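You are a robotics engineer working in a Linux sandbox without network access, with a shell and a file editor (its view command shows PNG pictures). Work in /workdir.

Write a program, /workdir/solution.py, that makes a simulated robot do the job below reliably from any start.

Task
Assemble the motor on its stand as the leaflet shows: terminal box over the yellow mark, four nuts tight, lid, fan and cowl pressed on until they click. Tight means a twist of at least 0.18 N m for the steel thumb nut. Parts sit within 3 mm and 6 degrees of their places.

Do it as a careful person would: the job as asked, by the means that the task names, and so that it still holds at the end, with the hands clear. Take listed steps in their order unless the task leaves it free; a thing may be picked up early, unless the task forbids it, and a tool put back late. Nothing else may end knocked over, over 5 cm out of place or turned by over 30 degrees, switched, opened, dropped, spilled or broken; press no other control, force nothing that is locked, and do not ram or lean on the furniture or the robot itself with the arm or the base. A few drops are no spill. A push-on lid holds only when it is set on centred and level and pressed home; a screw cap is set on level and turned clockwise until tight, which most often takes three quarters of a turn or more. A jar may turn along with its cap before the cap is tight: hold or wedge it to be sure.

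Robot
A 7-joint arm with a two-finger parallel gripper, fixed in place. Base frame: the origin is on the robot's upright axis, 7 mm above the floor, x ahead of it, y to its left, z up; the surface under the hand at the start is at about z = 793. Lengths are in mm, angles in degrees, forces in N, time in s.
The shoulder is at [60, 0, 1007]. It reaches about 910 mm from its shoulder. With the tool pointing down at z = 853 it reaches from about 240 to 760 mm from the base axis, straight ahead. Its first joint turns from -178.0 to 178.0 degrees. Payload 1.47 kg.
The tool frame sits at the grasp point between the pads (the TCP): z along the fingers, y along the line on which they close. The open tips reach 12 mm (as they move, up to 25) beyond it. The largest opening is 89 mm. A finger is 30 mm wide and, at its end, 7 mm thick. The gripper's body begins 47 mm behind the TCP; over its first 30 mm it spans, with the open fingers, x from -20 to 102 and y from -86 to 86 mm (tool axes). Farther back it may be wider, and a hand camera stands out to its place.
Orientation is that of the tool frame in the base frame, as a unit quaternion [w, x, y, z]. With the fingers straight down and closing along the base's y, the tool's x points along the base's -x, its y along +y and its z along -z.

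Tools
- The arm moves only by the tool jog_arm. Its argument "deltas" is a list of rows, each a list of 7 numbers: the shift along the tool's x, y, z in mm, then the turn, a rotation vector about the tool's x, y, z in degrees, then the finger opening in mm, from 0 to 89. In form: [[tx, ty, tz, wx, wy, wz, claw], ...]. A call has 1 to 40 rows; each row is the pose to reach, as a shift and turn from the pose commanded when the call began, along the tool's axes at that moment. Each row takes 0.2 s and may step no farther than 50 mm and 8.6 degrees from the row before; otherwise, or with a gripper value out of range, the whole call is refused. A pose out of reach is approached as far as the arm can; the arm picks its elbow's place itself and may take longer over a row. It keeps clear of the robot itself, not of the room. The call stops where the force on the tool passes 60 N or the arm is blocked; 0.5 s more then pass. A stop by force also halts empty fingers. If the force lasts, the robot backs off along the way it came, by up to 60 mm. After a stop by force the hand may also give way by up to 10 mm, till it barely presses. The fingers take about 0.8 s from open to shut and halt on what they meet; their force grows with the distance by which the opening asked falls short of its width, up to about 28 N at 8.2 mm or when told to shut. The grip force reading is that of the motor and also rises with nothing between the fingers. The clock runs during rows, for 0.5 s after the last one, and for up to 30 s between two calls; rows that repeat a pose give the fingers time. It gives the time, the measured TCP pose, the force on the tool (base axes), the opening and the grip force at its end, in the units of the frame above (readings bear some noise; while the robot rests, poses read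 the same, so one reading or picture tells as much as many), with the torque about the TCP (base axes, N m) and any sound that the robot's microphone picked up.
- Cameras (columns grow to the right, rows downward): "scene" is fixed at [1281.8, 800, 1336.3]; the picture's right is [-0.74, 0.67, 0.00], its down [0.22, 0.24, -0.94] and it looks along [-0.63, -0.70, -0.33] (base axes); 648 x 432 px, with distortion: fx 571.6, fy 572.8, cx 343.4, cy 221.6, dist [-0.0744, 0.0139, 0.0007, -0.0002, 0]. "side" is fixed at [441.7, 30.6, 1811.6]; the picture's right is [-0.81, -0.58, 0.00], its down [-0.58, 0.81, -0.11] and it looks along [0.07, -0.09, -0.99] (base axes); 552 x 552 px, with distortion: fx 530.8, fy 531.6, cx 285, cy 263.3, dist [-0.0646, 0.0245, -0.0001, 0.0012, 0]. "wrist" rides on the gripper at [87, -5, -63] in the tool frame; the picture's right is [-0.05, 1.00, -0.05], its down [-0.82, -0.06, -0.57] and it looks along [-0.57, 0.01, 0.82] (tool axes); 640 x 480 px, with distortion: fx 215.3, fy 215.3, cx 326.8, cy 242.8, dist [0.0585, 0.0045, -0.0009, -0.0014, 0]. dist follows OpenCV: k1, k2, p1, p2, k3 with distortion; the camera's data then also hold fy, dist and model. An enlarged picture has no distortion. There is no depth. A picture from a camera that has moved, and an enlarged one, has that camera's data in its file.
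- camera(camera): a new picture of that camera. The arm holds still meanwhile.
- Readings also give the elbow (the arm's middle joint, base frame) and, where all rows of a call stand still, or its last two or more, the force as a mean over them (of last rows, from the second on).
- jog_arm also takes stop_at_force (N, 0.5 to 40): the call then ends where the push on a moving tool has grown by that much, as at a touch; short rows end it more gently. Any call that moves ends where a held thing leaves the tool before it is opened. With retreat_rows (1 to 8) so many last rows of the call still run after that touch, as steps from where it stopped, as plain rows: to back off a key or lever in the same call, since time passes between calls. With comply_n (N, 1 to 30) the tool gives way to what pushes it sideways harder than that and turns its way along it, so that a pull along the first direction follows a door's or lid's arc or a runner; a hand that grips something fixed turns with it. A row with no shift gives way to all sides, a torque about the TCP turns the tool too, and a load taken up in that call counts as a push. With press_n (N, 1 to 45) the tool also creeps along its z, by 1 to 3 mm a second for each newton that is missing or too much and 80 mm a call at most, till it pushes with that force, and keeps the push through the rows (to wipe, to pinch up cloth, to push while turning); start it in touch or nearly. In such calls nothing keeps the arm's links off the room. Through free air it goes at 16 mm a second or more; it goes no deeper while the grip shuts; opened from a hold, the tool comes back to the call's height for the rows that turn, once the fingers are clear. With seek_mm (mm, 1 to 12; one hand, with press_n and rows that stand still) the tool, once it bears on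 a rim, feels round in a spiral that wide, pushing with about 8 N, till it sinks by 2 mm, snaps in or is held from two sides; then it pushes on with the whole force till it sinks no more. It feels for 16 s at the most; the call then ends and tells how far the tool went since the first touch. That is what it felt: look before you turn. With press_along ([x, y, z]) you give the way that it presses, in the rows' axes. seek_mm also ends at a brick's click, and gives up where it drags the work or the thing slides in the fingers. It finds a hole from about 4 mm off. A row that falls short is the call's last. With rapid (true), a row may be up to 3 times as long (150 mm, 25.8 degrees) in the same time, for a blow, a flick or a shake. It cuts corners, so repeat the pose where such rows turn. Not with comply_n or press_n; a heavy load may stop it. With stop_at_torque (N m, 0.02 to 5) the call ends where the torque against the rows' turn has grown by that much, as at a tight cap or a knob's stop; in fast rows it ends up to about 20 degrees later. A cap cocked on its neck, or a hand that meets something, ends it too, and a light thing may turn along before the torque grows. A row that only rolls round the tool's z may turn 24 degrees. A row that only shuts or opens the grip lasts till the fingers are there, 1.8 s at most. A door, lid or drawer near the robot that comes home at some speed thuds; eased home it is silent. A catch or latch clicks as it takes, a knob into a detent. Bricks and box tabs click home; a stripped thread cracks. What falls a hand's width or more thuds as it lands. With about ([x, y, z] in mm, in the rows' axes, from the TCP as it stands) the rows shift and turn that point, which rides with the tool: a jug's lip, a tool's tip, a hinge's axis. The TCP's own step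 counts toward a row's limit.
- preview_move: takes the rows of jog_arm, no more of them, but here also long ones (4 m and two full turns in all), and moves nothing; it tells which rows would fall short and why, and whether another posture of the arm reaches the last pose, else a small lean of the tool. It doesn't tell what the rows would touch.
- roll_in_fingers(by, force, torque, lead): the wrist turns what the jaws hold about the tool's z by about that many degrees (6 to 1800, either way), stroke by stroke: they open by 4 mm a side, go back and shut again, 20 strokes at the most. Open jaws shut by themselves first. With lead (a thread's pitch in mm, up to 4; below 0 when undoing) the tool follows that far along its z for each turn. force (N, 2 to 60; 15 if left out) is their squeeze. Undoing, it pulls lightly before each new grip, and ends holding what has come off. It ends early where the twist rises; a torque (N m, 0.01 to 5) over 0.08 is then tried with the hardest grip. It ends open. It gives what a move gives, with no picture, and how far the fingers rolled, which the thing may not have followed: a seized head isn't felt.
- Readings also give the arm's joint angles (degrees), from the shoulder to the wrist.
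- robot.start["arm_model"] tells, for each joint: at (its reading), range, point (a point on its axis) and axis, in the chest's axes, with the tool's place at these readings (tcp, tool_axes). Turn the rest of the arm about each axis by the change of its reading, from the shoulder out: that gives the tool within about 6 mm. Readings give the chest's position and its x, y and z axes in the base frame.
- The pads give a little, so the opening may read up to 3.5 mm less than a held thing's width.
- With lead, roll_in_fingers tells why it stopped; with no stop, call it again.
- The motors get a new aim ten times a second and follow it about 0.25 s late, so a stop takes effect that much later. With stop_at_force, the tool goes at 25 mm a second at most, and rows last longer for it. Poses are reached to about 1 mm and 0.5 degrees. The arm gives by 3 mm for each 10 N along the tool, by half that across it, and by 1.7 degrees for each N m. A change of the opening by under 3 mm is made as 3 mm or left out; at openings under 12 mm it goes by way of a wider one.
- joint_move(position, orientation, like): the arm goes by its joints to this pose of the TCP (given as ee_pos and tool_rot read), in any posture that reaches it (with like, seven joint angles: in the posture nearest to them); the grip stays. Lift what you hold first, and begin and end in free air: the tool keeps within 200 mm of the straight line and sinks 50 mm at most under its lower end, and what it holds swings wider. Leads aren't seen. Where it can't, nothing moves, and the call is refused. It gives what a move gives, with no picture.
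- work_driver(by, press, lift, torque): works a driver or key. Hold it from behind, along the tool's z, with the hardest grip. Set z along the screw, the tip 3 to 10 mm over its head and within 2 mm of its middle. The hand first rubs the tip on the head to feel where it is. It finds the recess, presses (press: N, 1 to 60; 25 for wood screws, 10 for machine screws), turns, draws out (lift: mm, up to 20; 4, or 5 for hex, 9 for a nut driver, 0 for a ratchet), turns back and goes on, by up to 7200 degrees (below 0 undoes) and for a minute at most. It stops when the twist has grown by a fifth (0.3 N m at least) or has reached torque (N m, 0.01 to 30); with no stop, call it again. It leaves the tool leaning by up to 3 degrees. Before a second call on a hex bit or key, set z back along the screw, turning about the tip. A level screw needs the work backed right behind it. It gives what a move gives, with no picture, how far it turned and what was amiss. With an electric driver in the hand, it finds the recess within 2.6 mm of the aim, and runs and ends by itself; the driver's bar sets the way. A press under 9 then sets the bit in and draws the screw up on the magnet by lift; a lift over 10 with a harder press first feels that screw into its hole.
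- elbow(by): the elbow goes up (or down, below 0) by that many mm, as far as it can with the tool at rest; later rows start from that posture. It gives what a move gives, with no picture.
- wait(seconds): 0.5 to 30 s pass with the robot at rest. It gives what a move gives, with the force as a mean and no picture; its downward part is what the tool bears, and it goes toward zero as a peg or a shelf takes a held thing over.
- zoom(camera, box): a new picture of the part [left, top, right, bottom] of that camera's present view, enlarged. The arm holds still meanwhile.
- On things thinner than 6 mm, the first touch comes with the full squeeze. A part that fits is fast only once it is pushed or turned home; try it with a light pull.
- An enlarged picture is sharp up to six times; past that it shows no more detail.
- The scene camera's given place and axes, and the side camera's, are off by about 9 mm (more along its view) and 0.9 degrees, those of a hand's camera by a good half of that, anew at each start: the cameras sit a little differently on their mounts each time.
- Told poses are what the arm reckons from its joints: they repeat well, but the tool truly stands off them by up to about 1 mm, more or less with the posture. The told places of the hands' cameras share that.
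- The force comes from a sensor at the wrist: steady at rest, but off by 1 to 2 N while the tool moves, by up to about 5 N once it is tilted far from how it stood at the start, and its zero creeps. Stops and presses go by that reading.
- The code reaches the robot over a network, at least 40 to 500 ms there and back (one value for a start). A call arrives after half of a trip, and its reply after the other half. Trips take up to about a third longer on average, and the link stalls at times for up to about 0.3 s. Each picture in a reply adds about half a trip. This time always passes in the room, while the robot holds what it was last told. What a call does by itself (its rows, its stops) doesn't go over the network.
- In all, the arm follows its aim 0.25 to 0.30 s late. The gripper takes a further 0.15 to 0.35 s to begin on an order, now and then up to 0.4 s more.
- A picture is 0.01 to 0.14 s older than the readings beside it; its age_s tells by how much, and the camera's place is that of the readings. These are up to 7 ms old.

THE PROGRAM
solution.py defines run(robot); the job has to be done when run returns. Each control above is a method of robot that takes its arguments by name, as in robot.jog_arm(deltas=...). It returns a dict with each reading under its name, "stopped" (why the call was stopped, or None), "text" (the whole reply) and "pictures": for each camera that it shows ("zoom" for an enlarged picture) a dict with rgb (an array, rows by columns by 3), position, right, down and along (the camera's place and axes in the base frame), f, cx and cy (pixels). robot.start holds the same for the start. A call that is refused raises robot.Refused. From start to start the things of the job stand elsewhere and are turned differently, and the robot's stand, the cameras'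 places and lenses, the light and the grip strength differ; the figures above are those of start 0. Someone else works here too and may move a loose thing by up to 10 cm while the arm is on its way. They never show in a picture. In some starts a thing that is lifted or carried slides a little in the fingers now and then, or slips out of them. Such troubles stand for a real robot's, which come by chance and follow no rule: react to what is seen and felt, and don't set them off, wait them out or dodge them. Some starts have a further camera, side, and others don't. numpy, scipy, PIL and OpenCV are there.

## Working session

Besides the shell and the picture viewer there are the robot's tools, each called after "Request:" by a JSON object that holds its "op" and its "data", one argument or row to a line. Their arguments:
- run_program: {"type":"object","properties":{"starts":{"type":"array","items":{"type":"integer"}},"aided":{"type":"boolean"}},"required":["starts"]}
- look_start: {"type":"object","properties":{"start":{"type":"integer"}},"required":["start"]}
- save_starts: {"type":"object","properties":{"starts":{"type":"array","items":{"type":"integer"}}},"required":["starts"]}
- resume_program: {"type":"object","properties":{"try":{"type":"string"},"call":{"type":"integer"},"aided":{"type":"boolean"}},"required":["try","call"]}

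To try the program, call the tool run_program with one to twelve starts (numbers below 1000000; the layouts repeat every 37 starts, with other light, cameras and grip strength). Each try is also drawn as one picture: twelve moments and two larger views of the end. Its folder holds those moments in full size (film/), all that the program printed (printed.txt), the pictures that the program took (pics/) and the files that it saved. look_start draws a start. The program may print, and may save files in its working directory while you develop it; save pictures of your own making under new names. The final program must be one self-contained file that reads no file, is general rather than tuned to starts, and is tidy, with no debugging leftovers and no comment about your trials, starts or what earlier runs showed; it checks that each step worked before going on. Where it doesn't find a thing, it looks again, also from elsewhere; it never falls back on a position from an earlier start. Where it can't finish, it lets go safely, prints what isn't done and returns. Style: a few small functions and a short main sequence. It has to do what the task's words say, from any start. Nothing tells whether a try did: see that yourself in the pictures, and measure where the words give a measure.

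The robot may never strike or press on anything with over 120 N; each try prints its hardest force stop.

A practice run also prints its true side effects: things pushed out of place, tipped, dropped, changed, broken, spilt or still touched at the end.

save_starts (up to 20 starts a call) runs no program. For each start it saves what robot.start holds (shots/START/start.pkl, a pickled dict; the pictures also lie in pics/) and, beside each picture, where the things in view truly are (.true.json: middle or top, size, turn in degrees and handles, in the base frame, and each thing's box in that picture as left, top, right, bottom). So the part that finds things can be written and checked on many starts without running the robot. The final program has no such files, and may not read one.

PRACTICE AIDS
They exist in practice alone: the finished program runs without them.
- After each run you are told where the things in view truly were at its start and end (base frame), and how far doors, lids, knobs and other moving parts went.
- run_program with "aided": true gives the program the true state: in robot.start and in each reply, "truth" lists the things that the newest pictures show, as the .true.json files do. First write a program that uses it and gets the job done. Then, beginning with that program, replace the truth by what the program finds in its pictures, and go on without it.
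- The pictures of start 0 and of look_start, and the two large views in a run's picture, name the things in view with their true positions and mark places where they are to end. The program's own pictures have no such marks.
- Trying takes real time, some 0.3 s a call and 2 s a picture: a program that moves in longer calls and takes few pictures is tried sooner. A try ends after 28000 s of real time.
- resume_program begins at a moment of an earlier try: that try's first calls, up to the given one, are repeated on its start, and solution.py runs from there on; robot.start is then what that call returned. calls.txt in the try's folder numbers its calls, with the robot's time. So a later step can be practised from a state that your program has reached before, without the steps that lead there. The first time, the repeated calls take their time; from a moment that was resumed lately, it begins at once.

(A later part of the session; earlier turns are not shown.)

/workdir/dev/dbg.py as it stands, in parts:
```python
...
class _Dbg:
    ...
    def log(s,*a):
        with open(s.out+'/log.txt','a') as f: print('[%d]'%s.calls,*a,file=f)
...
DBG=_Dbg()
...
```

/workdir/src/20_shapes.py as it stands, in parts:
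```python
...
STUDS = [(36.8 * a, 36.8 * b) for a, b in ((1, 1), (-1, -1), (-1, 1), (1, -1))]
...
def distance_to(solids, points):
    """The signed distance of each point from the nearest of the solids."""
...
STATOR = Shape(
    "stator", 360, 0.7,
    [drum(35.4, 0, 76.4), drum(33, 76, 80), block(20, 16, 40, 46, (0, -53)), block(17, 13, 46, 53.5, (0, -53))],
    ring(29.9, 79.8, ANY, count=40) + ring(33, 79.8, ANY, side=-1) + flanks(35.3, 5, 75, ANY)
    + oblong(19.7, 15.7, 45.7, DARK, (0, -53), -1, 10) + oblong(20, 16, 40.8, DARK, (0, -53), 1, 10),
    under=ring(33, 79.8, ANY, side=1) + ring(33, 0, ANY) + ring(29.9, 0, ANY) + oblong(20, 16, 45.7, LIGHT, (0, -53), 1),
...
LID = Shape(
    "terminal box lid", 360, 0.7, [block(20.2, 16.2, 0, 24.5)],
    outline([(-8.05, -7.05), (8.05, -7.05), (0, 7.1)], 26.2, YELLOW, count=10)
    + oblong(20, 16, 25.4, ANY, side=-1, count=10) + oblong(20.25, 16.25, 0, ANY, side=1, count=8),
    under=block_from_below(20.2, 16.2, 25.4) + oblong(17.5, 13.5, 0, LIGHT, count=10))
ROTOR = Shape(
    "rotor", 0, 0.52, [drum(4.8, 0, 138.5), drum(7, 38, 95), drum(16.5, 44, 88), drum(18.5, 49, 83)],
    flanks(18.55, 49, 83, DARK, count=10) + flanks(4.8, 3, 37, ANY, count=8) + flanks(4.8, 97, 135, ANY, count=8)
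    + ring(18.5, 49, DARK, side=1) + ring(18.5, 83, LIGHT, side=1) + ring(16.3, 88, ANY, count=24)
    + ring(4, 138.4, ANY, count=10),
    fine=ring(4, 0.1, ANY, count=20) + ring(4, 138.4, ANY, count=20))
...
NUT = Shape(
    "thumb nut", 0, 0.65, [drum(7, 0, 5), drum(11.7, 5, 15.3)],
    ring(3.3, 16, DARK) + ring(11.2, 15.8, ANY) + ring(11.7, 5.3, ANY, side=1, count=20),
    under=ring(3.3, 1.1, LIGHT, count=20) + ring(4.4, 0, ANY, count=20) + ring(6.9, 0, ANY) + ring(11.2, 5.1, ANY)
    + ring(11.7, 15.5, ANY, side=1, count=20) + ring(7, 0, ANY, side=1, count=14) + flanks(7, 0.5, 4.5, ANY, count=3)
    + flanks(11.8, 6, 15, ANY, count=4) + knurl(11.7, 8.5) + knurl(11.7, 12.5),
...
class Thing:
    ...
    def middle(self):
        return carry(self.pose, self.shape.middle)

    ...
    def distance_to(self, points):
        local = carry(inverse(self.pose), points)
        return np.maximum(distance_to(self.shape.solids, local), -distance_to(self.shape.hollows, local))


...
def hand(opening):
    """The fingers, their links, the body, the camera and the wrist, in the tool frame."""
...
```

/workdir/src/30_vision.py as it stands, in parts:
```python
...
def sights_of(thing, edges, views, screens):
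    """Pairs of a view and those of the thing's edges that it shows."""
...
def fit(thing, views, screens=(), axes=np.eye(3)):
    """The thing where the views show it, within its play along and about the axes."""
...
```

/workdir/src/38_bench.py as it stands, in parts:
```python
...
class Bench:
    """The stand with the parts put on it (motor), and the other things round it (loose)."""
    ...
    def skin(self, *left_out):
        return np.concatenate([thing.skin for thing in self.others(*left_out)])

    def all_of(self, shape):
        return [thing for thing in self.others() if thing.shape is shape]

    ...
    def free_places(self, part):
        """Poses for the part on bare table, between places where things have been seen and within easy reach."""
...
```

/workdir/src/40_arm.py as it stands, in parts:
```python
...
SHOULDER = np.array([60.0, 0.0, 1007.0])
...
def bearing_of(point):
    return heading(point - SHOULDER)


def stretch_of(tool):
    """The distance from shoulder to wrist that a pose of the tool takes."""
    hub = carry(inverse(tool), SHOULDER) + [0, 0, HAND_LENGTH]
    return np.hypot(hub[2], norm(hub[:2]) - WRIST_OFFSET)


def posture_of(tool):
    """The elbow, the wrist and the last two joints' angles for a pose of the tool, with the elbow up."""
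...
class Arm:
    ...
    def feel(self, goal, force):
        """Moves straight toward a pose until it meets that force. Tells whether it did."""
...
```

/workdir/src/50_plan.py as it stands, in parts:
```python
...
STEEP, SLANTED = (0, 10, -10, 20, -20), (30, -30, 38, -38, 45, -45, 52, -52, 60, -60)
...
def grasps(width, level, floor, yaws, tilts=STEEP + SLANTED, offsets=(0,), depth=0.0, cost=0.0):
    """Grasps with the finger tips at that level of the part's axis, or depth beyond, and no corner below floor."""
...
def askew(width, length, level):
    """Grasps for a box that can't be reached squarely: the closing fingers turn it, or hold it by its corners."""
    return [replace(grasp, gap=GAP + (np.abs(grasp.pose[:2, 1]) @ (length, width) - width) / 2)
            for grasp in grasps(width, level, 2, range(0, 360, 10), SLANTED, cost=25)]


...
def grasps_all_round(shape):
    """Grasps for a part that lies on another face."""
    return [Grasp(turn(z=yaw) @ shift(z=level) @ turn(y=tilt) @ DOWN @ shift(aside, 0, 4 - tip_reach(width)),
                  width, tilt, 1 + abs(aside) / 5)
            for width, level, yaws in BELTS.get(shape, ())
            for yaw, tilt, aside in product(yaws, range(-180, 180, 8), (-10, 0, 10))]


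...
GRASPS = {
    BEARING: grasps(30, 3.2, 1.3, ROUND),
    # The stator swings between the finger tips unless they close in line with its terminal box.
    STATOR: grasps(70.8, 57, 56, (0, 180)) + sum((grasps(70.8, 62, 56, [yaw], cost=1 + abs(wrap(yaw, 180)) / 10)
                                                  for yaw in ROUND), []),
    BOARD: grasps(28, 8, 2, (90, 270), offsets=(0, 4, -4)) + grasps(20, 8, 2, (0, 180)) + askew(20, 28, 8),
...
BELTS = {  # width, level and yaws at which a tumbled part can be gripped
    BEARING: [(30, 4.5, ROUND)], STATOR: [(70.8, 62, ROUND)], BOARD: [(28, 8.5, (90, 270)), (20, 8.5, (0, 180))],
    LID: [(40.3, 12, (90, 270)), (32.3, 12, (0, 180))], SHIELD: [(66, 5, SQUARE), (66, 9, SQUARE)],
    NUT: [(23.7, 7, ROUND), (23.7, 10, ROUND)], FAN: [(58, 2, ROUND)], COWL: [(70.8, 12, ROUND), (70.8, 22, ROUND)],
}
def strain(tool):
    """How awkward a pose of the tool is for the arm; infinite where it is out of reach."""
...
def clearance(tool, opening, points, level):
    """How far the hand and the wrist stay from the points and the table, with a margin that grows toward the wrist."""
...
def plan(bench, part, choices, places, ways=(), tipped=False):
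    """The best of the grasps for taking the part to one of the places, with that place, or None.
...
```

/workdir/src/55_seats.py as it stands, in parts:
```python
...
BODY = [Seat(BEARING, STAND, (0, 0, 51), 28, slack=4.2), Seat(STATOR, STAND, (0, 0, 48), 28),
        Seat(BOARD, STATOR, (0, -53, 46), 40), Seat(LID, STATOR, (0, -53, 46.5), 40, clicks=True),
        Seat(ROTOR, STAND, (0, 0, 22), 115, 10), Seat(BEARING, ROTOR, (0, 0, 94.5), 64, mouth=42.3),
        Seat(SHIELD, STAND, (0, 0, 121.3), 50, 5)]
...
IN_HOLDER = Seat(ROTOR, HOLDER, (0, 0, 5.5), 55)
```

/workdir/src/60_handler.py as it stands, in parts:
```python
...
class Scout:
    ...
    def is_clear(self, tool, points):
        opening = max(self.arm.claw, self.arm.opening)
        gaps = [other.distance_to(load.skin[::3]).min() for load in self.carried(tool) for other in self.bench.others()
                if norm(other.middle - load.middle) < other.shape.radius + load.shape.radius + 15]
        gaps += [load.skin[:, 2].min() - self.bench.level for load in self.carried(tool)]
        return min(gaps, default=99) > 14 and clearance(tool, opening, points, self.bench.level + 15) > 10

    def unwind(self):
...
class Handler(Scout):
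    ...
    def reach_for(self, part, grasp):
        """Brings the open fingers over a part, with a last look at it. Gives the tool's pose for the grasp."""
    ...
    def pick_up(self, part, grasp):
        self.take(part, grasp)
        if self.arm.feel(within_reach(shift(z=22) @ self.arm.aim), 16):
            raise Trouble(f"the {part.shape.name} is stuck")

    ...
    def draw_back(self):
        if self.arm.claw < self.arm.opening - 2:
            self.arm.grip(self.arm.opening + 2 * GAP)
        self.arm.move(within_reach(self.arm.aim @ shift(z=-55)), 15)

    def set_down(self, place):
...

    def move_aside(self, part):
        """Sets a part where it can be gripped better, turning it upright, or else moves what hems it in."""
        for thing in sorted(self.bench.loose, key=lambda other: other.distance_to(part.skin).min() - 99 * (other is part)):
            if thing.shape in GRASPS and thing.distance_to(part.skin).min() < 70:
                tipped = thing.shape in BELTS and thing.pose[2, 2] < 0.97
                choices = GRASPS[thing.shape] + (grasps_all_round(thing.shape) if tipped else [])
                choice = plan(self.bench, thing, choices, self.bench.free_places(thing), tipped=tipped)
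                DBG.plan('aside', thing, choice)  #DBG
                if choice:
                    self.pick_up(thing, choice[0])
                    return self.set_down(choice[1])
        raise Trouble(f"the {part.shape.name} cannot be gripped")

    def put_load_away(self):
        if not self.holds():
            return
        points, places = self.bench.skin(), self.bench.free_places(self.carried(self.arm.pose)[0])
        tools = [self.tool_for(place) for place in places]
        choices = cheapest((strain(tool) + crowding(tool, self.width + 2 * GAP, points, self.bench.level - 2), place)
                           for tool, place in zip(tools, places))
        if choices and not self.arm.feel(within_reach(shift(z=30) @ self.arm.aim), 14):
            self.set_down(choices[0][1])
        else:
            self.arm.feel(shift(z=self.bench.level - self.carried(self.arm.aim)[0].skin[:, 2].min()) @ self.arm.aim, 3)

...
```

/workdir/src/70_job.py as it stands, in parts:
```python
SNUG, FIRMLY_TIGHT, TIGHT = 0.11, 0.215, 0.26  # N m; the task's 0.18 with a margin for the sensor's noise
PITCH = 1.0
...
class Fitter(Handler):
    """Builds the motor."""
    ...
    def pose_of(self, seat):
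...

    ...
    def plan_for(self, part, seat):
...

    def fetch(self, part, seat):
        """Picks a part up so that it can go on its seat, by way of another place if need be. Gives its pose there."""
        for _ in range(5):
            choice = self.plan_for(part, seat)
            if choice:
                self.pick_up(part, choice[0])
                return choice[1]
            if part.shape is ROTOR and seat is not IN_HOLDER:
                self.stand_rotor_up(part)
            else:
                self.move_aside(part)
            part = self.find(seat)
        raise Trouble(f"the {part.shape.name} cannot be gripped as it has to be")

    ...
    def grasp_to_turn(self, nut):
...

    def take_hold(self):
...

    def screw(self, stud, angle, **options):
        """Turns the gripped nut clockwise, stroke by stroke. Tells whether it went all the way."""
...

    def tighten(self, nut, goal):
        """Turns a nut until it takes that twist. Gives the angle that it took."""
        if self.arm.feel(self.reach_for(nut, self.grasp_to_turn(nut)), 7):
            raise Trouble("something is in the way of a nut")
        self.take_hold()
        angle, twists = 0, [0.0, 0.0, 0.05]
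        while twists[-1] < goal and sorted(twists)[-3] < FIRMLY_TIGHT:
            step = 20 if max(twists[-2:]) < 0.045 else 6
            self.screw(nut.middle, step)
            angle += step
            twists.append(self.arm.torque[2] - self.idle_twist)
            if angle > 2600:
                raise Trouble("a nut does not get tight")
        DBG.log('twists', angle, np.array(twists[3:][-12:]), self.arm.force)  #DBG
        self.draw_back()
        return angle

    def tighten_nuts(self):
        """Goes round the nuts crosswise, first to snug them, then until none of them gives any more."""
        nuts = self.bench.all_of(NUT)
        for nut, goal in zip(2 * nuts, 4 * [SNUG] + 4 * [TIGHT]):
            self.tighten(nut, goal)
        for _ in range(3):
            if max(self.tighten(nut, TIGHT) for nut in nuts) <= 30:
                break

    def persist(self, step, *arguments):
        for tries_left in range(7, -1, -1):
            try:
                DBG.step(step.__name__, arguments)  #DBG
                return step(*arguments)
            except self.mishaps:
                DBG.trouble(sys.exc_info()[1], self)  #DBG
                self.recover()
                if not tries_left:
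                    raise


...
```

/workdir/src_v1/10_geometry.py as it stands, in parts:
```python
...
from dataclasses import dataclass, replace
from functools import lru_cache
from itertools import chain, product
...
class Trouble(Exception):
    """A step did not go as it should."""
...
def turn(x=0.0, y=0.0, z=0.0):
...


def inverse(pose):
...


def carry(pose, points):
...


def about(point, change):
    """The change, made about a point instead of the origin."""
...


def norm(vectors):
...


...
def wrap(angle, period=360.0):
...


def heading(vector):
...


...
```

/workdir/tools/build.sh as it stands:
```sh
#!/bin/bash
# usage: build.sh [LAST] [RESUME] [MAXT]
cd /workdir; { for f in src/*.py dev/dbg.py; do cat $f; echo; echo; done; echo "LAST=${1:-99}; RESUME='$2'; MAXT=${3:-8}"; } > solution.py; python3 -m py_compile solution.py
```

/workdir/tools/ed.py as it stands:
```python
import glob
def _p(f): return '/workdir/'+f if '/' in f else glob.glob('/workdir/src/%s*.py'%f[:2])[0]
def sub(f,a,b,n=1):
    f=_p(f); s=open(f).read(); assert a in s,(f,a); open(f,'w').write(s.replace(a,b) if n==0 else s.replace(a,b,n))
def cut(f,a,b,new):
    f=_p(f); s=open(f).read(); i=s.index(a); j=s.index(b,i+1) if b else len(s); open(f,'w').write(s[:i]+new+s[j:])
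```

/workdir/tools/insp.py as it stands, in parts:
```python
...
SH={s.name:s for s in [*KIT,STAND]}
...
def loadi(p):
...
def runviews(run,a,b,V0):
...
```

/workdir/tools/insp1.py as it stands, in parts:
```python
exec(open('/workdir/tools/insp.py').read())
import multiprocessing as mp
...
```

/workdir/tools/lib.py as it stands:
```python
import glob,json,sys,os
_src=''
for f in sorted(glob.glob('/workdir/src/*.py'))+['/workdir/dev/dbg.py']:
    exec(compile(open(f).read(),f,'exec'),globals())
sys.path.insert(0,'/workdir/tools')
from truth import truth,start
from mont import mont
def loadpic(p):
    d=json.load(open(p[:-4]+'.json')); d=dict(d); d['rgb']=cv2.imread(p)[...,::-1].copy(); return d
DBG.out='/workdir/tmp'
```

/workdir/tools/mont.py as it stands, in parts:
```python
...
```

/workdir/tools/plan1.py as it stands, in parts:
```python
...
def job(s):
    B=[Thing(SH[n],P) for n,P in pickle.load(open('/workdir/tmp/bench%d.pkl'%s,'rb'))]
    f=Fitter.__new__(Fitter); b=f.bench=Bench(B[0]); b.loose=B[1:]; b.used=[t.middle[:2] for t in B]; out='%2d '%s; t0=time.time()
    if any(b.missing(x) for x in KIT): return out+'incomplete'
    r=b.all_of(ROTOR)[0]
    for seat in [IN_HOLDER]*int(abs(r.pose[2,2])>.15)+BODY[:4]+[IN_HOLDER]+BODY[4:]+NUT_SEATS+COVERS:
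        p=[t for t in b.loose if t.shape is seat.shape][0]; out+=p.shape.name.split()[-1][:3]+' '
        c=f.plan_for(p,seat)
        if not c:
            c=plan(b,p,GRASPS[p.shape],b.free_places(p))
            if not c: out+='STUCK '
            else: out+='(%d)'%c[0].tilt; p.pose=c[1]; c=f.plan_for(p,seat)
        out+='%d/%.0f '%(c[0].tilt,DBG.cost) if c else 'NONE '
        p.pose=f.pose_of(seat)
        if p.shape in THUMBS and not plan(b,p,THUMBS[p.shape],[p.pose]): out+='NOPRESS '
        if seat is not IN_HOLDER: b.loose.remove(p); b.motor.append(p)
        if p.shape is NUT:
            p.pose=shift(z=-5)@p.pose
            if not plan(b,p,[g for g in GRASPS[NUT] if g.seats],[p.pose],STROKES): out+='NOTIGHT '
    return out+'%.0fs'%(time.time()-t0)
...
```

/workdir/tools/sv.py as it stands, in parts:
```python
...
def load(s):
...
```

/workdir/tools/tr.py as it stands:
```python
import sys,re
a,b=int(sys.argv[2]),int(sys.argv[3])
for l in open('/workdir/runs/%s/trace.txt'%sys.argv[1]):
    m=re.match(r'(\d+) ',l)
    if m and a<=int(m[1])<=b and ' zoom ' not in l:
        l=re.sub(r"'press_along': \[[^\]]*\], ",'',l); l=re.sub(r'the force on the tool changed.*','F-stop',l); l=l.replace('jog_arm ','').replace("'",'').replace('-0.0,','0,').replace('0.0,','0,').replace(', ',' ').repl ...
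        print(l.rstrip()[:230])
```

```bash
cd /workdir && cat > tmp/t.py <<'E'
exec(open('/workdir/tools/insp.py').read())
for p in ['044_start20/insp_c64','044_start20/insp_c81']:
  t,b,V=loadi(p); s=b.motor[0]
  for v in V:
    S=sights_of(s,s.edges,[v],[t])
    if S:
      f=fit(replace(s,play=(2,2,0,0,0,0.5)),[v],[t]); print(p,len(S[0][1]),f.pose[:3,3]-s.pose[:3,3],f.score)
for v in runviews('044_start20',82,92,V[0]):
    S=sights_of(s,s.edges,[v],[])
    if S:
      f=fit(replace(s,play=(2,2,0,0,0,0.5)),[v],[]); print(len(S[0][1]),f.pose[:3,3]-s.pose[:3,3],f.score)
E
python3 tmp/t.py; grep -a "^ *89\b" runs/044_start20/calls.txt | cut -c1-600; ls runs/044_start20/film | head -20
```

```text
044_start20/insp_c81 173 [-0.05  2.76  0.  ] 0.8068368094308036
044_start20/insp_c81 68 [-0.41  3.22  0.  ] 0.902032696343715
044_start20/insp_c81 31 [-0.87  4.33  0.  ] 0.5029230725531485
89 210.8 s jog_arm
00_0s.png
01_48s.png
02_168s.png
03_276s.png
04_472s.png
05_732s.png
06_1114s.png
07_1370s.png
08_1693s.png
09_2082s.png
10_2696s.png
11_3170s.png
```

```bash
cd /workdir && python3 tools/tr.py 044_start20 53 64 | cut -c1-175; ls tools; rm -f tmp/a.jpg; python3 tools/mont.py tmp/a.jpg 2 640 runs/044_start20/film/02_168s.png runs/044_start20/film/01_48s.png
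```

```text
53 {force: 8.0 n: 16 d: [0.1 -0.3 30.4 -0.1 0 0 0.0]} -> 121.0 [468.2 482.1 879.0] F [-0.1 -0.6 6.8] [-0.05 0.12 0.01] o 29.5 22.5 [65 38 -21 81 14 64 -20] {}
54 {n: 3 d: [0 0 0 0 0 0 37.5]} -> 123.0 [468.1 481.9 879.0] F [0.43 -0.04 0.29] [0 0.08 0.01] o 37.5 0.0 [65 38 -21 81 14 64 -20] {}
55 {n: 5 d: [0 0 -55.0 0 0 0 37.5]} -> 124.6 [467.7 482.0 928.7] F [0.3 -0.5 0.1] [0.06 0.05 0.0] o 37.5 0.0 [65 36 -22 76 13 71 -19] {}
57 {n: 9 d: [104.4 -60.5 -117.3 -0.7 21.0 5.7 89.0]} -> 127.3 [463.0 603.0 1046.1] F [0.28 -0.12 -0.28] [0.07 0.08 0.05] o 88.8 0.1 [69 38 -22 60 15 63 -6] {}
59 {n: 8 d: [-23.4 -55.8 69.2 -19.8 1.9 -0.9 89.0]} -> 130.3 [418.8 637.1 972.8] F [0.94 -0.44 0.23] [0.06 0.13 0.06] o 88.8 0.1 [86 44 -32 68 -2 54 14] {}
61 {n: 7 d: [-6.3 55.7 9.1 19.7 1.9 1.4 89.0]} -> 132.4 [459.4 598.4 981.0] F [0.6 -0.23 -0.79] [0.05 0.07 0.05] o 88.8 0.0 [70 33 -19 80 14 44 -8] {}
63 {n: 7 d: [4.9 56.4 8.4 19.9 -2.0 1.5 89.0]} -> 134.5 [511.0 573.4 975.2] F [0.34 0.44 -1.04] [0.03 0.08 0.04] o 88.8 0.0 [51 41 -9 66 35 60 -28] {}
build.sh
cal2.py
det1.py
det2.py
ed.py
ins.py
insp.py
insp1.py
lg.sh
lib.py
m_hand.py
m_hold.py
m_p2.py
m_parts.py
m_stand.py
m_stand0.py
m_stand2.py
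meas.py
mont.py
ortho.py
plan1.py
q.pkl
q2.pkl
scores.py
sv.py
tr.py
truth.py
tw.py
```

View /workdir/tmp/a.jpg

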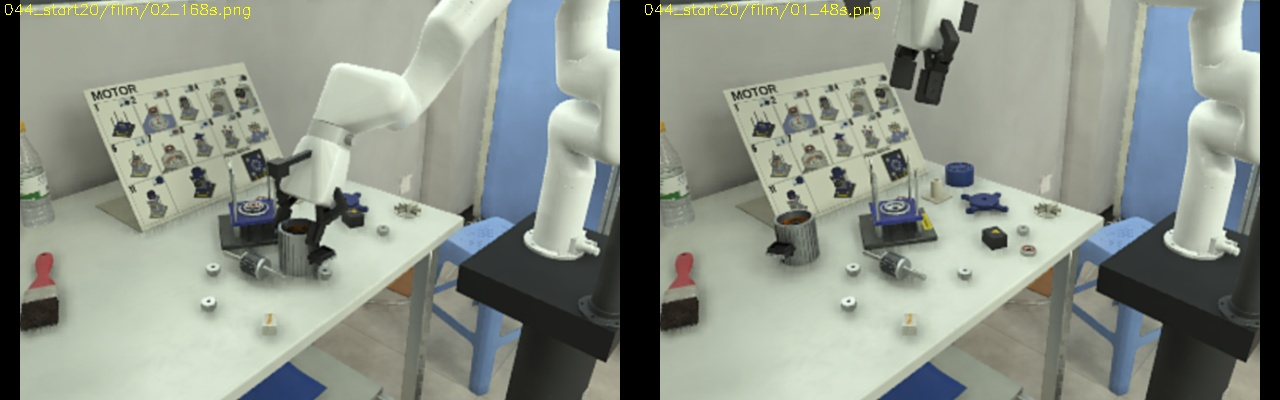

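```bash
cd /workdir && cat > tmp/e.py <<'E'
exec(open('/workdir/tools/ed.py').read())
sub('60','''        opening = max(self.arm.claw, self.arm.opening)
''','''        change = 0 if self.load else self.arm.claw - self.arm.opening
        openings = self.arm.opening + np.linspace(change, 0, round(abs(change) / 25) + 1)
''')
sub('60','''        return min(gaps, default=99) > 14 and clearance(tool, opening, points, self.bench.level + 15) > 10
''','''        return min(gaps, default=99) > 14 and all(clearance(tool, opening, points, self.bench.level + 15) > 10
                                                  for opening in openings)
''')
cut('60','    def move_aside','    def put_load_away','''    def plan_aside(self, thing, suits):
        """A grasp and a free place for a thing, upright or nearer to that, and if possible one that suits."""
        tipped = thing.shape in BELTS and thing.pose[2, 2] < 0.97
        choices = GRASPS[thing.shape] + (grasps_all_round(thing.shape) if tipped else [])
        places, passed = self.bench.free_places(thing), []
        while len(passed) < 16 and (choice := plan(self.bench, thing, choices, places, tipped=tipped)):
            if tipped or suits(choice[1]):
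                return choice
            passed.append(choice)
            axes = slice(2 * (thing.shape.period == 0), 4)
            places = [place for place in places if not np.allclose(place[:, axes], choice[1][:, axes], atol=0.01)]
        DBG.log('no place suits', len(passed))  #DBG
        return max(passed, key=lambda other: norm((other[1] - thing.pose)[:3, 3]), default=None)

    def move_aside(self, part, suits=np.any):
        """Sets a part where it can be gripped better, or else moves what hems it in."""
        for thing in sorted(self.bench.loose, key=lambda other: other.distance_to(part.skin).min() - 99 * (other is part)):
            if thing.shape in GRASPS and thing.distance_to(part.skin).min() < 70:
                choice = self.plan_aside(thing, suits if thing is part else np.any)
                DBG.plan('aside', thing, choice)  #DBG
                if choice:
                    self.pick_up(thing, choice[0])
                    return self.set_down(choice[1])
        raise Trouble(f"the {part.shape.name} cannot be gripped")

''')
sub('70','''    def fetch(self, part, seat):''','''    def would_do(self, part, seat, pose):
        """Whether the part could be taken to its seat from that pose."""
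        now, part.pose = part.pose, pose
        choice, part.pose = self.plan_for(part, seat), now
        return choice is not None

    def fetch(self, part, seat):''')
sub('70','''                self.move_aside(part)
''','''                self.move_aside(part, partial(self.would_do, part, seat))
''')
sub('10','import lru_cache','import lru_cache, partial')
sub('70','''SNUG, FIRMLY_TIGHT, TIGHT = 0.11, 0.215, 0.26  # N m; the task's 0.18 with a margin for the sensor's noise''','''SNUG, TIGHT, WELL_TIGHT = 0.11, 0.18, 0.26  # N m''')
cut('70','    def tighten(self','    def persist','''    def tighten(self, nut, goal):
        """Turns a nut until it takes that twist, or the pads keep slipping over it. Gives the angle that it gave."""
        if self.arm.feel(self.reach_for(nut, self.grasp_to_turn(nut)), 7):
            raise Trouble("something is in the way of a nut")
        self.take_hold()
        angle, slips, twists = 0, 0, [0.05]
        while twists[-1] < goal and slips < (8 if max(twists) > TIGHT + 0.03 else 30) and len(twists) < 200:
            step = 20 if max(twists[-2:]) < 0.045 and not slips else 6
            self.screw(nut.middle, step)
            twists.append(self.arm.torque[2] - self.idle_twist)
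            slips += twists[-1] < max(twists[-4:]) - 0.12
            angle += step * (not slips)
        DBG.log('twists', angle, np.array(twists[1:][-12:]), self.arm.force, slips, len(twists))  #DBG
        self.draw_back()
        if max(twists) < min(goal, TIGHT):
            raise Trouble("a nut does not get tight")
        return angle - 18 * bool(slips)

    def tighten_nuts(self):
        """Goes round the nuts crosswise, first to snug them, then until none of them gives any more."""
        nuts = self.bench.all_of(NUT)
        for nut, goal in zip(2 * nuts, 4 * [SNUG] + 4 * [WELL_TIGHT]):
            self.tighten(nut, goal)
        for _ in range(3):
            if max(self.tighten(nut, WELL_TIGHT) for nut in nuts) <= 30:
                break

''')
E
python3 tmp/e.py; cat > tools/st.py <<'E'
exec(open('/workdir/tools/insp.py').read())
def loadst(p):
    d=pickle.load(open(glob.glob('/workdir/runs/'+p+'*.pkl')[0],'rb')); T=lambda L:[Thing(SH[n],*r) for n,*r in L]
    f=Fitter.__new__(Fitter); b=f.bench=Bench(T(d['motor'])[0]); b.motor,b.loose,b.used=T(d['motor']),T(d['loose']),d['used']
    return f
DBG.log=lambda *a:print(*a)
E
cat > tmp/t.py <<'E'
exec(open('/workdir/tools/st.py').read())
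f=loadst('044_start16/st06'); r=f.bench.all_of(ROTOR)[0]
print([(x.shape.name,x.middle.round()) for x in f.bench.loose])
for flip in (0,180):
  r.pose=r.pose@about([0,0,66],turn(x=flip))
  t0=time.time(); c=f.plan_aside(r,partial(f.would_do,r,IN_HOLDER)); DBG.plan('aside',r,c); print(c[1][:3,3],time.time()-t0)
E
python3 tmp/t.py
```

```text
[('leaflet', array([662., 268., 792.])), ('end shield', array([406., 112., 801.])), ('fan cowl', array([551.,  31., 811.])), ('ball bearing', array([327., 421., 796.])), ('cooling fan', array([282.,  69., 803.])), ('rotor holder', array([563., 135., 814.])), ('rotor', array([607., 372., 810.])), ('thumb nut', array([352., 348., 799.])), ('thumb nut', array([336., 199., 799.])), ('thumb nut', array([454., 380., 800.])), ('thumb nut', array([258., 217., 800.]))]
PLAN seat on rotor holder rotor none
PLAN seat on rotor holder rotor w 37 tilt 55 cost 12.2 r615 att [-18. -30. -30.] bend 18 -> r528 att [-46.  30.  57.] bend 107 tip 0
PLAN aside rotor w 37 tilt 85 cost 12.2 r659 att [  2.   5. 161.] bend 70 -> r621 att [ -3.  -4. -30.] bend 47 tip 89
[581.4  438.26 810.3 ] 1.430739402770996
PLAN seat on rotor holder rotor none
PLAN seat on rotor holder rotor w 37 tilt 55 cost 12.2 r615 att [-18. -30. -30.] bend 18 -> r528 att [-46.  30.  57.] bend 107 tip 0
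PLAN aside rotor w 37 tilt 85 cost 12.2 r657 att [ -2.  -5. -20.] bend 51 -> r621 att [ -3.  -4. -30.] bend 47 tip 89
[581.4  438.26 810.3 ] 1.5946733951568604
```

```bash
cd /workdir && cat > tmp/e.py <<'E'
exec(open('/workdir/tools/ed.py').read())
sub('60','if tipped or suits(choice[1]):','if tipped or not suits or suits(choice[1]):')
sub('60','suits=np.any','suits=None')
sub('60','else np.any)','else None)')
E
python3 tmp/e.py; cat > tmp/t.py <<'E'
exec(open('/workdir/tools/st.py').read())
B=[Thing(SH[n],P) for n,P in pickle.load(open('/workdir/tmp/bench8.pkl','rb'))]
b=Bench(B[0]); b.loose=B[1:]
for t in B: print(t.shape.name,t.middle.round(),'r %d bearing %.1f yaw %d'%(norm((t.middle-SHOULDER)[:2]),bearing_of(t.middle),heading(t.pose[:3,0])))
lid=b.all_of(LID)[0]; pts=b.skin(lid)
print([ (carry(B[0].pose,[*s,144]).round(), round(norm((carry(B[0].pose,[*s,144])-SHOULDER)[:2])), round(bearing_of(carry(B[0].pose,[*s,144])),1)) for s in STUDS])
for az in range(-50,51,10):
  o=''
  for tilt in (45,50,55,60,65,70,75):
    g=grasps(36,11,2,[bearing_of(lid.middle)+az-heading(lid.pose[:3,0])],[-tilt],offsets=(-5,))[0]; T=lid.pose@g.pose
    e,w,bend,roll=posture_of(T)
    o+=' | s%d w%d/%d z%d c%d'%(stretch_of(T),norm(pts-w).min(),norm(pts-(0.7*w+0.3*e)).min(),w[2]-b.level,distance_to(hand(50).solids,carry(inverse(T),pts)).min())
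  print(az,o)
E
python3 tmp/t.py
```

```text
stand [447. 489. 873.] r 623 bearing 51.6 yaw -86
leaflet [626. 501. 801.] r 755 bearing 41.5 yaw -86
stator [517. 631. 841.] r 779 bearing 54.1 yaw 152
end shield [414. 342. 810.] r 492 bearing 44.0 yaw 12
fan cowl [549. 278. 820.] r 562 bearing 29.6 yaw -3
ball bearing [322. 436. 805.] r 508 bearing 59.0 yaw 0
ball bearing [216. 511. 805.] r 534 bearing 73.0 yaw -6
terminal box lid [509. 757. 813.] r 880 bearing 59.3 yaw 82
terminal board [234. 616. 811.] r 640 bearing 74.2 yaw 68
cooling fan [241. 264. 812.] r 320 bearing 55.6 yaw 18
rotor holder [540. 359. 822.] r 599 bearing 36.8 yaw 3
rotor [317. 201. 819.] r 326 bearing 38.1 yaw 114
thumb nut [255. 463. 808.] r 502 bearing 67.1 yaw 13
thumb nut [300. 509. 808.] r 563 bearing 64.8 yaw -13
thumb nut [324. 345. 808.] r 434 bearing 52.6 yaw -13
thumb nut [292. 569. 808.] r 614 bearing 67.8 yaw -6
[(array([486., 454., 945.]), 623, np.float64(46.9)), (array([408., 523., 945.]), 628, np.float64(56.4)), (array([481., 528., 945.]), 675, np.float64(51.4)), (array([412., 450., 945.]), 571, np.float64(51.9))]
-50  | s698 w159/143 z194 c25 | s692 w160/146 z181 c26 | s687 w160/151 z168 c27 | s683 w144/156 z155 c29 | s681 w128/150 z141 c29 | s679 w111/137 z126 c30 | s679 w94/123 z110 c30
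-40  | s674 w126/129 z185 c14 | s667 w124/131 z173 c15 | s660 w123/134 z161 c16 | s655 w125/138 z149 c18 | s652 w124/141 z137 c20 | s649 w111/131 z124 c21 | s649 w98/120 z110 c23
-30  | s656 w94/117 z176 c5 | s647 w88/117 z163 c5 | s640 w83/119 z157 c5 | s635 w82/121 z151 c5 | s631 w85/124 z145 c5 | s628 w92/128 z136 c6 | s627 w100/133 z125 c7
-20  | s643 w63/105 z167 c-5 | s634 w50/100 z158 c-5 | s627 w42/95 z153 c-5 | s622 w39/93 z153 c-5 | s619 w43/96 z151 c-5 | s617 w52/103 z146 c-5 | s616 w63/110 z136 c-5
-10  | s636 w38/91 z157 c-6 | s627 w21/81 z144 c-6 | s621 w5/70 z140 c-6 | s617 w119/137 z130 c-6 | s616 w62/100 z78 c-6 | s616 w31/75 z46 c-6 | s617 w4/50 z19 c-6
0  | s633 w30/86 z150 c-13 | s625 w29/86 z129 c-15 | s619 w32/86 z107 c-15 | s616 w36/88 z84 c-16 | s616 w35/90 z61 c-18 | s619 w25/83 z37 c-18 | s625 w11/60 z13 c-18
10  | s636 w27/83 z157 c-13 | s627 w36/91 z144 c-19 | s621 w53/103 z140 c-26 | s617 w27/30 z130 c-31 | s616 w27/41 z78 c-38 | s616 w1/48 z46 c-38 | s617 w5/45 z19 c-38
20  | s643 w26/67 z167 c-15 | s634 w19/74 z158 c-20 | s627 w20/79 z153 c-26 | s622 w22/81 z153 c-35 | s619 w17/78 z151 c-35 | s617 w6/72 z146 c-35 | s616 w0/64 z136 c-35
30  | s656 w46/52 z176 c-15 | s647 w33/47 z163 c-19 | s640 w24/50 z157 c-25 | s635 w21/50 z151 c-29 | s631 w22/48 z145 c-29 | s628 w28/44 z136 c-29 | s627 w36/40 z125 c-29
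40  | s674 w42/51 z185 c-15 | s667 w30/42 z173 c-20 | s660 w20/34 z161 c-26 | s655 w17/29 z149 c-32 | s652 w23/28 z137 c-31 | s649 w28/31 z124 c-30 | s649 w33/36 z110 c-31
50  | s698 w56/59 z194 c-15 | s692 w45/51 z181 c-19 | s687 w38/45 z168 c-26 | s683 w37/41 z155 c-33 | s681 w42/42 z141 c-34 | s679 w49/46 z126 c-34 | s679 w50/53 z110 c-34
```

```bash
cd /workdir && cat > tmp/t.py <<'E'
exec(open('/workdir/tools/st.py').read())
B=[Thing(SH[n],P) for n,P in pickle.load(open('/workdir/tmp/bench8.pkl','rb'))]
f=Fitter.__new__(Fitter); b=f.bench=Bench(B[0]); b.loose=B[1:]; b.used=[t.middle[:2] for t in B]
st=b.all_of(STATOR)[0]; st.pose=f.pose_of(BODY[1])
lid=b.all_of(LID)[0]; pts=b.skin(lid)
for g in GRASPS[LID]:
    T=lid.pose@g.pose; az=wrap(heading(T[:3,2])-bearing_of(lid.middle))
    if -45<az<-15 and abs(g.tilt)>50:
        e,w,bend,roll=posture_of(T)
        print('az %d tilt %d s %d strain %.1f bend %d roll %d clear %.1f wrist %d own %.1f open %.0f'%(az,g.tilt,stretch_of(T),strain(T),bend,roll,clearance(T,g.opening,pts,b.level),norm(pts-w).min(),clearance(T,g.opening,lid.skin,0),g.opening))
E
python3 tmp/t.py
```

```text
az -36 tilt 52 s 660 strain inf bend 42 roll -104 clear -180.6 wrist 110 own 3.9 open 59
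az -36 tilt 60 s 651 strain inf bend 40 roll -92 clear -277.7 wrist 110 own 3.9 open 59
az -26 tilt 52 s 643 strain inf bend 30 roll -113 clear -180.6 wrist 73 own 4.1 open 60
az -26 tilt 60 s 634 strain 8.7 bend 26 roll -91 clear -277.7 wrist 67 own 4.1 open 60
az -16 tilt 52 s 633 strain 7.8 bend 18 roll -120 clear -180.6 wrist 36 own 4.1 open 59
az -16 tilt 60 s 625 strain 8.8 bend 14 roll -93 clear -277.7 wrist 25 own 4.1 open 59
az -36 tilt -52 s 660 strain inf bend 42 roll 75 clear 20.8 wrist 110 own 3.9 open 59
az -36 tilt -60 s 651 strain inf bend 40 roll 87 clear 18.1 wrist 110 own 3.9 open 59
az -26 tilt -52 s 643 strain inf bend 30 roll 66 clear 4.3 wrist 73 own 4.1 open 60
az -26 tilt -60 s 634 strain 8.7 bend 26 roll 88 clear -2.0 wrist 67 own 4.1 open 60
az -16 tilt -52 s 633 strain 7.1 bend 18 roll 59 clear -32.8 wrist 36 own 4.1 open 59
az -16 tilt -60 s 625 strain 8.7 bend 14 roll 86 clear -43.4 wrist 25 own 4.1 open 59
```

```bash
cd /workdir && cat > tmp/e.py <<'E'
exec(open('/workdir/tools/ed.py').read())
sub('50','range(0, 360, 10), SLANTED, cost=25)','range(0, 360, 3), (-40, -52, -60, -66), cost=25)')
cut('tools/plan1.py',"            c=plan(b,p,GRASPS","            if not c: out","            c=f.plan_aside(p,partial(f.would_do,p,seat))\n")
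E
python3 tmp/e.py; timeout 550 python3 tools/plan1.py 3 6 7 8 14 16 17 21 22 25 27 29 30 31 32 35 | cut -c1-230
```

```text
 3 bea 0/1 sta (-38)0/0 boa 0/5 lid 0/2 rot (85)55/12 rot 0/0 bea (-30)0/3 shi 0/1 nut -10/2 nut 0/0 nut 0/0 nut 0/0 fan 0/0 cow 0/0 11s
 6 bea 0/1 sta -20/5 boa 0/6 lid 0/2 rot -75/17 rot 0/0 bea 0/3 shi 0/1 nut 0/0 nut 0/1 nut 0/0 nut 0/0 fan 0/0 cow 0/0 6s
 7 bea 0/1 sta (-30)0/1 boa 0/5 lid 0/2 rot -55/13 rot -10/2 bea 0/3 shi 0/1 nut -20/5 nut 0/0 nut -20/5 nut -10/2 fan 0/0 cow 0/0 12s
 8 bea 0/1 sta (-20)0/0 boa 0/5 lid (-60)0/2 rot -55/13 rot 0/0 bea 0/3 shi 0/1 nut 0/0 nut 0/0 nut -10/2 nut 0/0 fan 0/0 cow 0/0 9s
14 bea 0/1 sta 0/1 boa 0/5 lid 0/1 rot (-85)-55/13 rot 0/0 bea -10/8 shi 0/1 nut 0/0 nut 0/0 nut 0/0 nut 0/0 fan 0/0 cow 0/0 7s
16 bea 0/1 sta 0/1 boa 0/5 lid (0)0/2 rot (85)55/12 rot 0/0 bea 0/3 shi 0/1 nut 0/1 nut 0/0 nut 0/2 nut 0/0 fan 0/0 cow 0/0 7s
17 bea 0/1 sta -20/5 boa 0/5 lid 0/1 rot 65/25 rot 0/0 bea 0/3 shi 0/1 nut 0/0 nut 0/0 nut 0/0 nut 0/0 fan 0/0 cow 0/0 6s
21 bea 0/1 sta (-10)20/6 boa 0/5 lid 0/2 rot -75/16 rot 0/0 bea 0/2 shi 0/1 nut 0/0 nut 0/0 nut 0/0 nut 0/0 fan 0/0 cow 0/0 6s
22 bea 0/1 sta (-30)0/1 boa (-30)0/5 lid 0/2 rot -75/15 rot 0/0 bea (-20)0/3 shi 0/1 nut 0/0 nut 0/0 nut -10/2 nut 0/0 fan 0/0 cow 0/0 9s
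25 bea 0/1 sta 0/0 boa 0/5 lid 0/2 rot 45/13 rot 0/0 bea 0/2 shi 0/1 nut 0/0 nut 0/0 nut 0/0 nut 0/0 fan 0/0 cow 0/0 6s
27 bea 0/1 sta 0/1 boa 0/5 lid 0/3 rot (85)-65/14 rot 0/0 bea 0/3 shi 0/1 nut 0/0 nut 0/0 nut 0/0 nut 0/0 fan 0/0 cow 0/0 7s
29 rot (75)55/12 bea 0/1 sta -20/5 boa -10/9 lid 0/2 rot 0/0 rot 0/0 bea 0/3 shi 0/1 nut (-30)0/0 nut 0/0 nut -10/2 nut 0/0 fan 0/0 cow 0/0 8s
30 bea 0/1 sta 0/1 boa 0/6 lid 0/3 rot 55/13 rot 0/0 bea 0/2 shi 0/1 nut 0/0 nut 0/0 nut 0/0 nut 0/0 fan 0/0 cow 0/0 6s
31 incomplete
32 bea 0/1 sta 0/1 boa 0/5 lid -10/3 rot (85)55/12 rot 0/0 bea 0/3 shi 0/1 nut 0/0 nut 0/0 nut 0/0 nut 0/0 fan 0/0 cow 0/0 6s
35 bea 0/1 sta 0/1 boa 0/5 lid 0/2 rot 75/39 rot 0/0 bea 0/3 shi 0/1 nut 0/0 nut 10/4 nut 0/0 nut 0/0 fan 0/0 cow 0/0 7s
```

```bash
cd /workdir && tools/build.sh 99 "" 10
```

```text
(no output)
```

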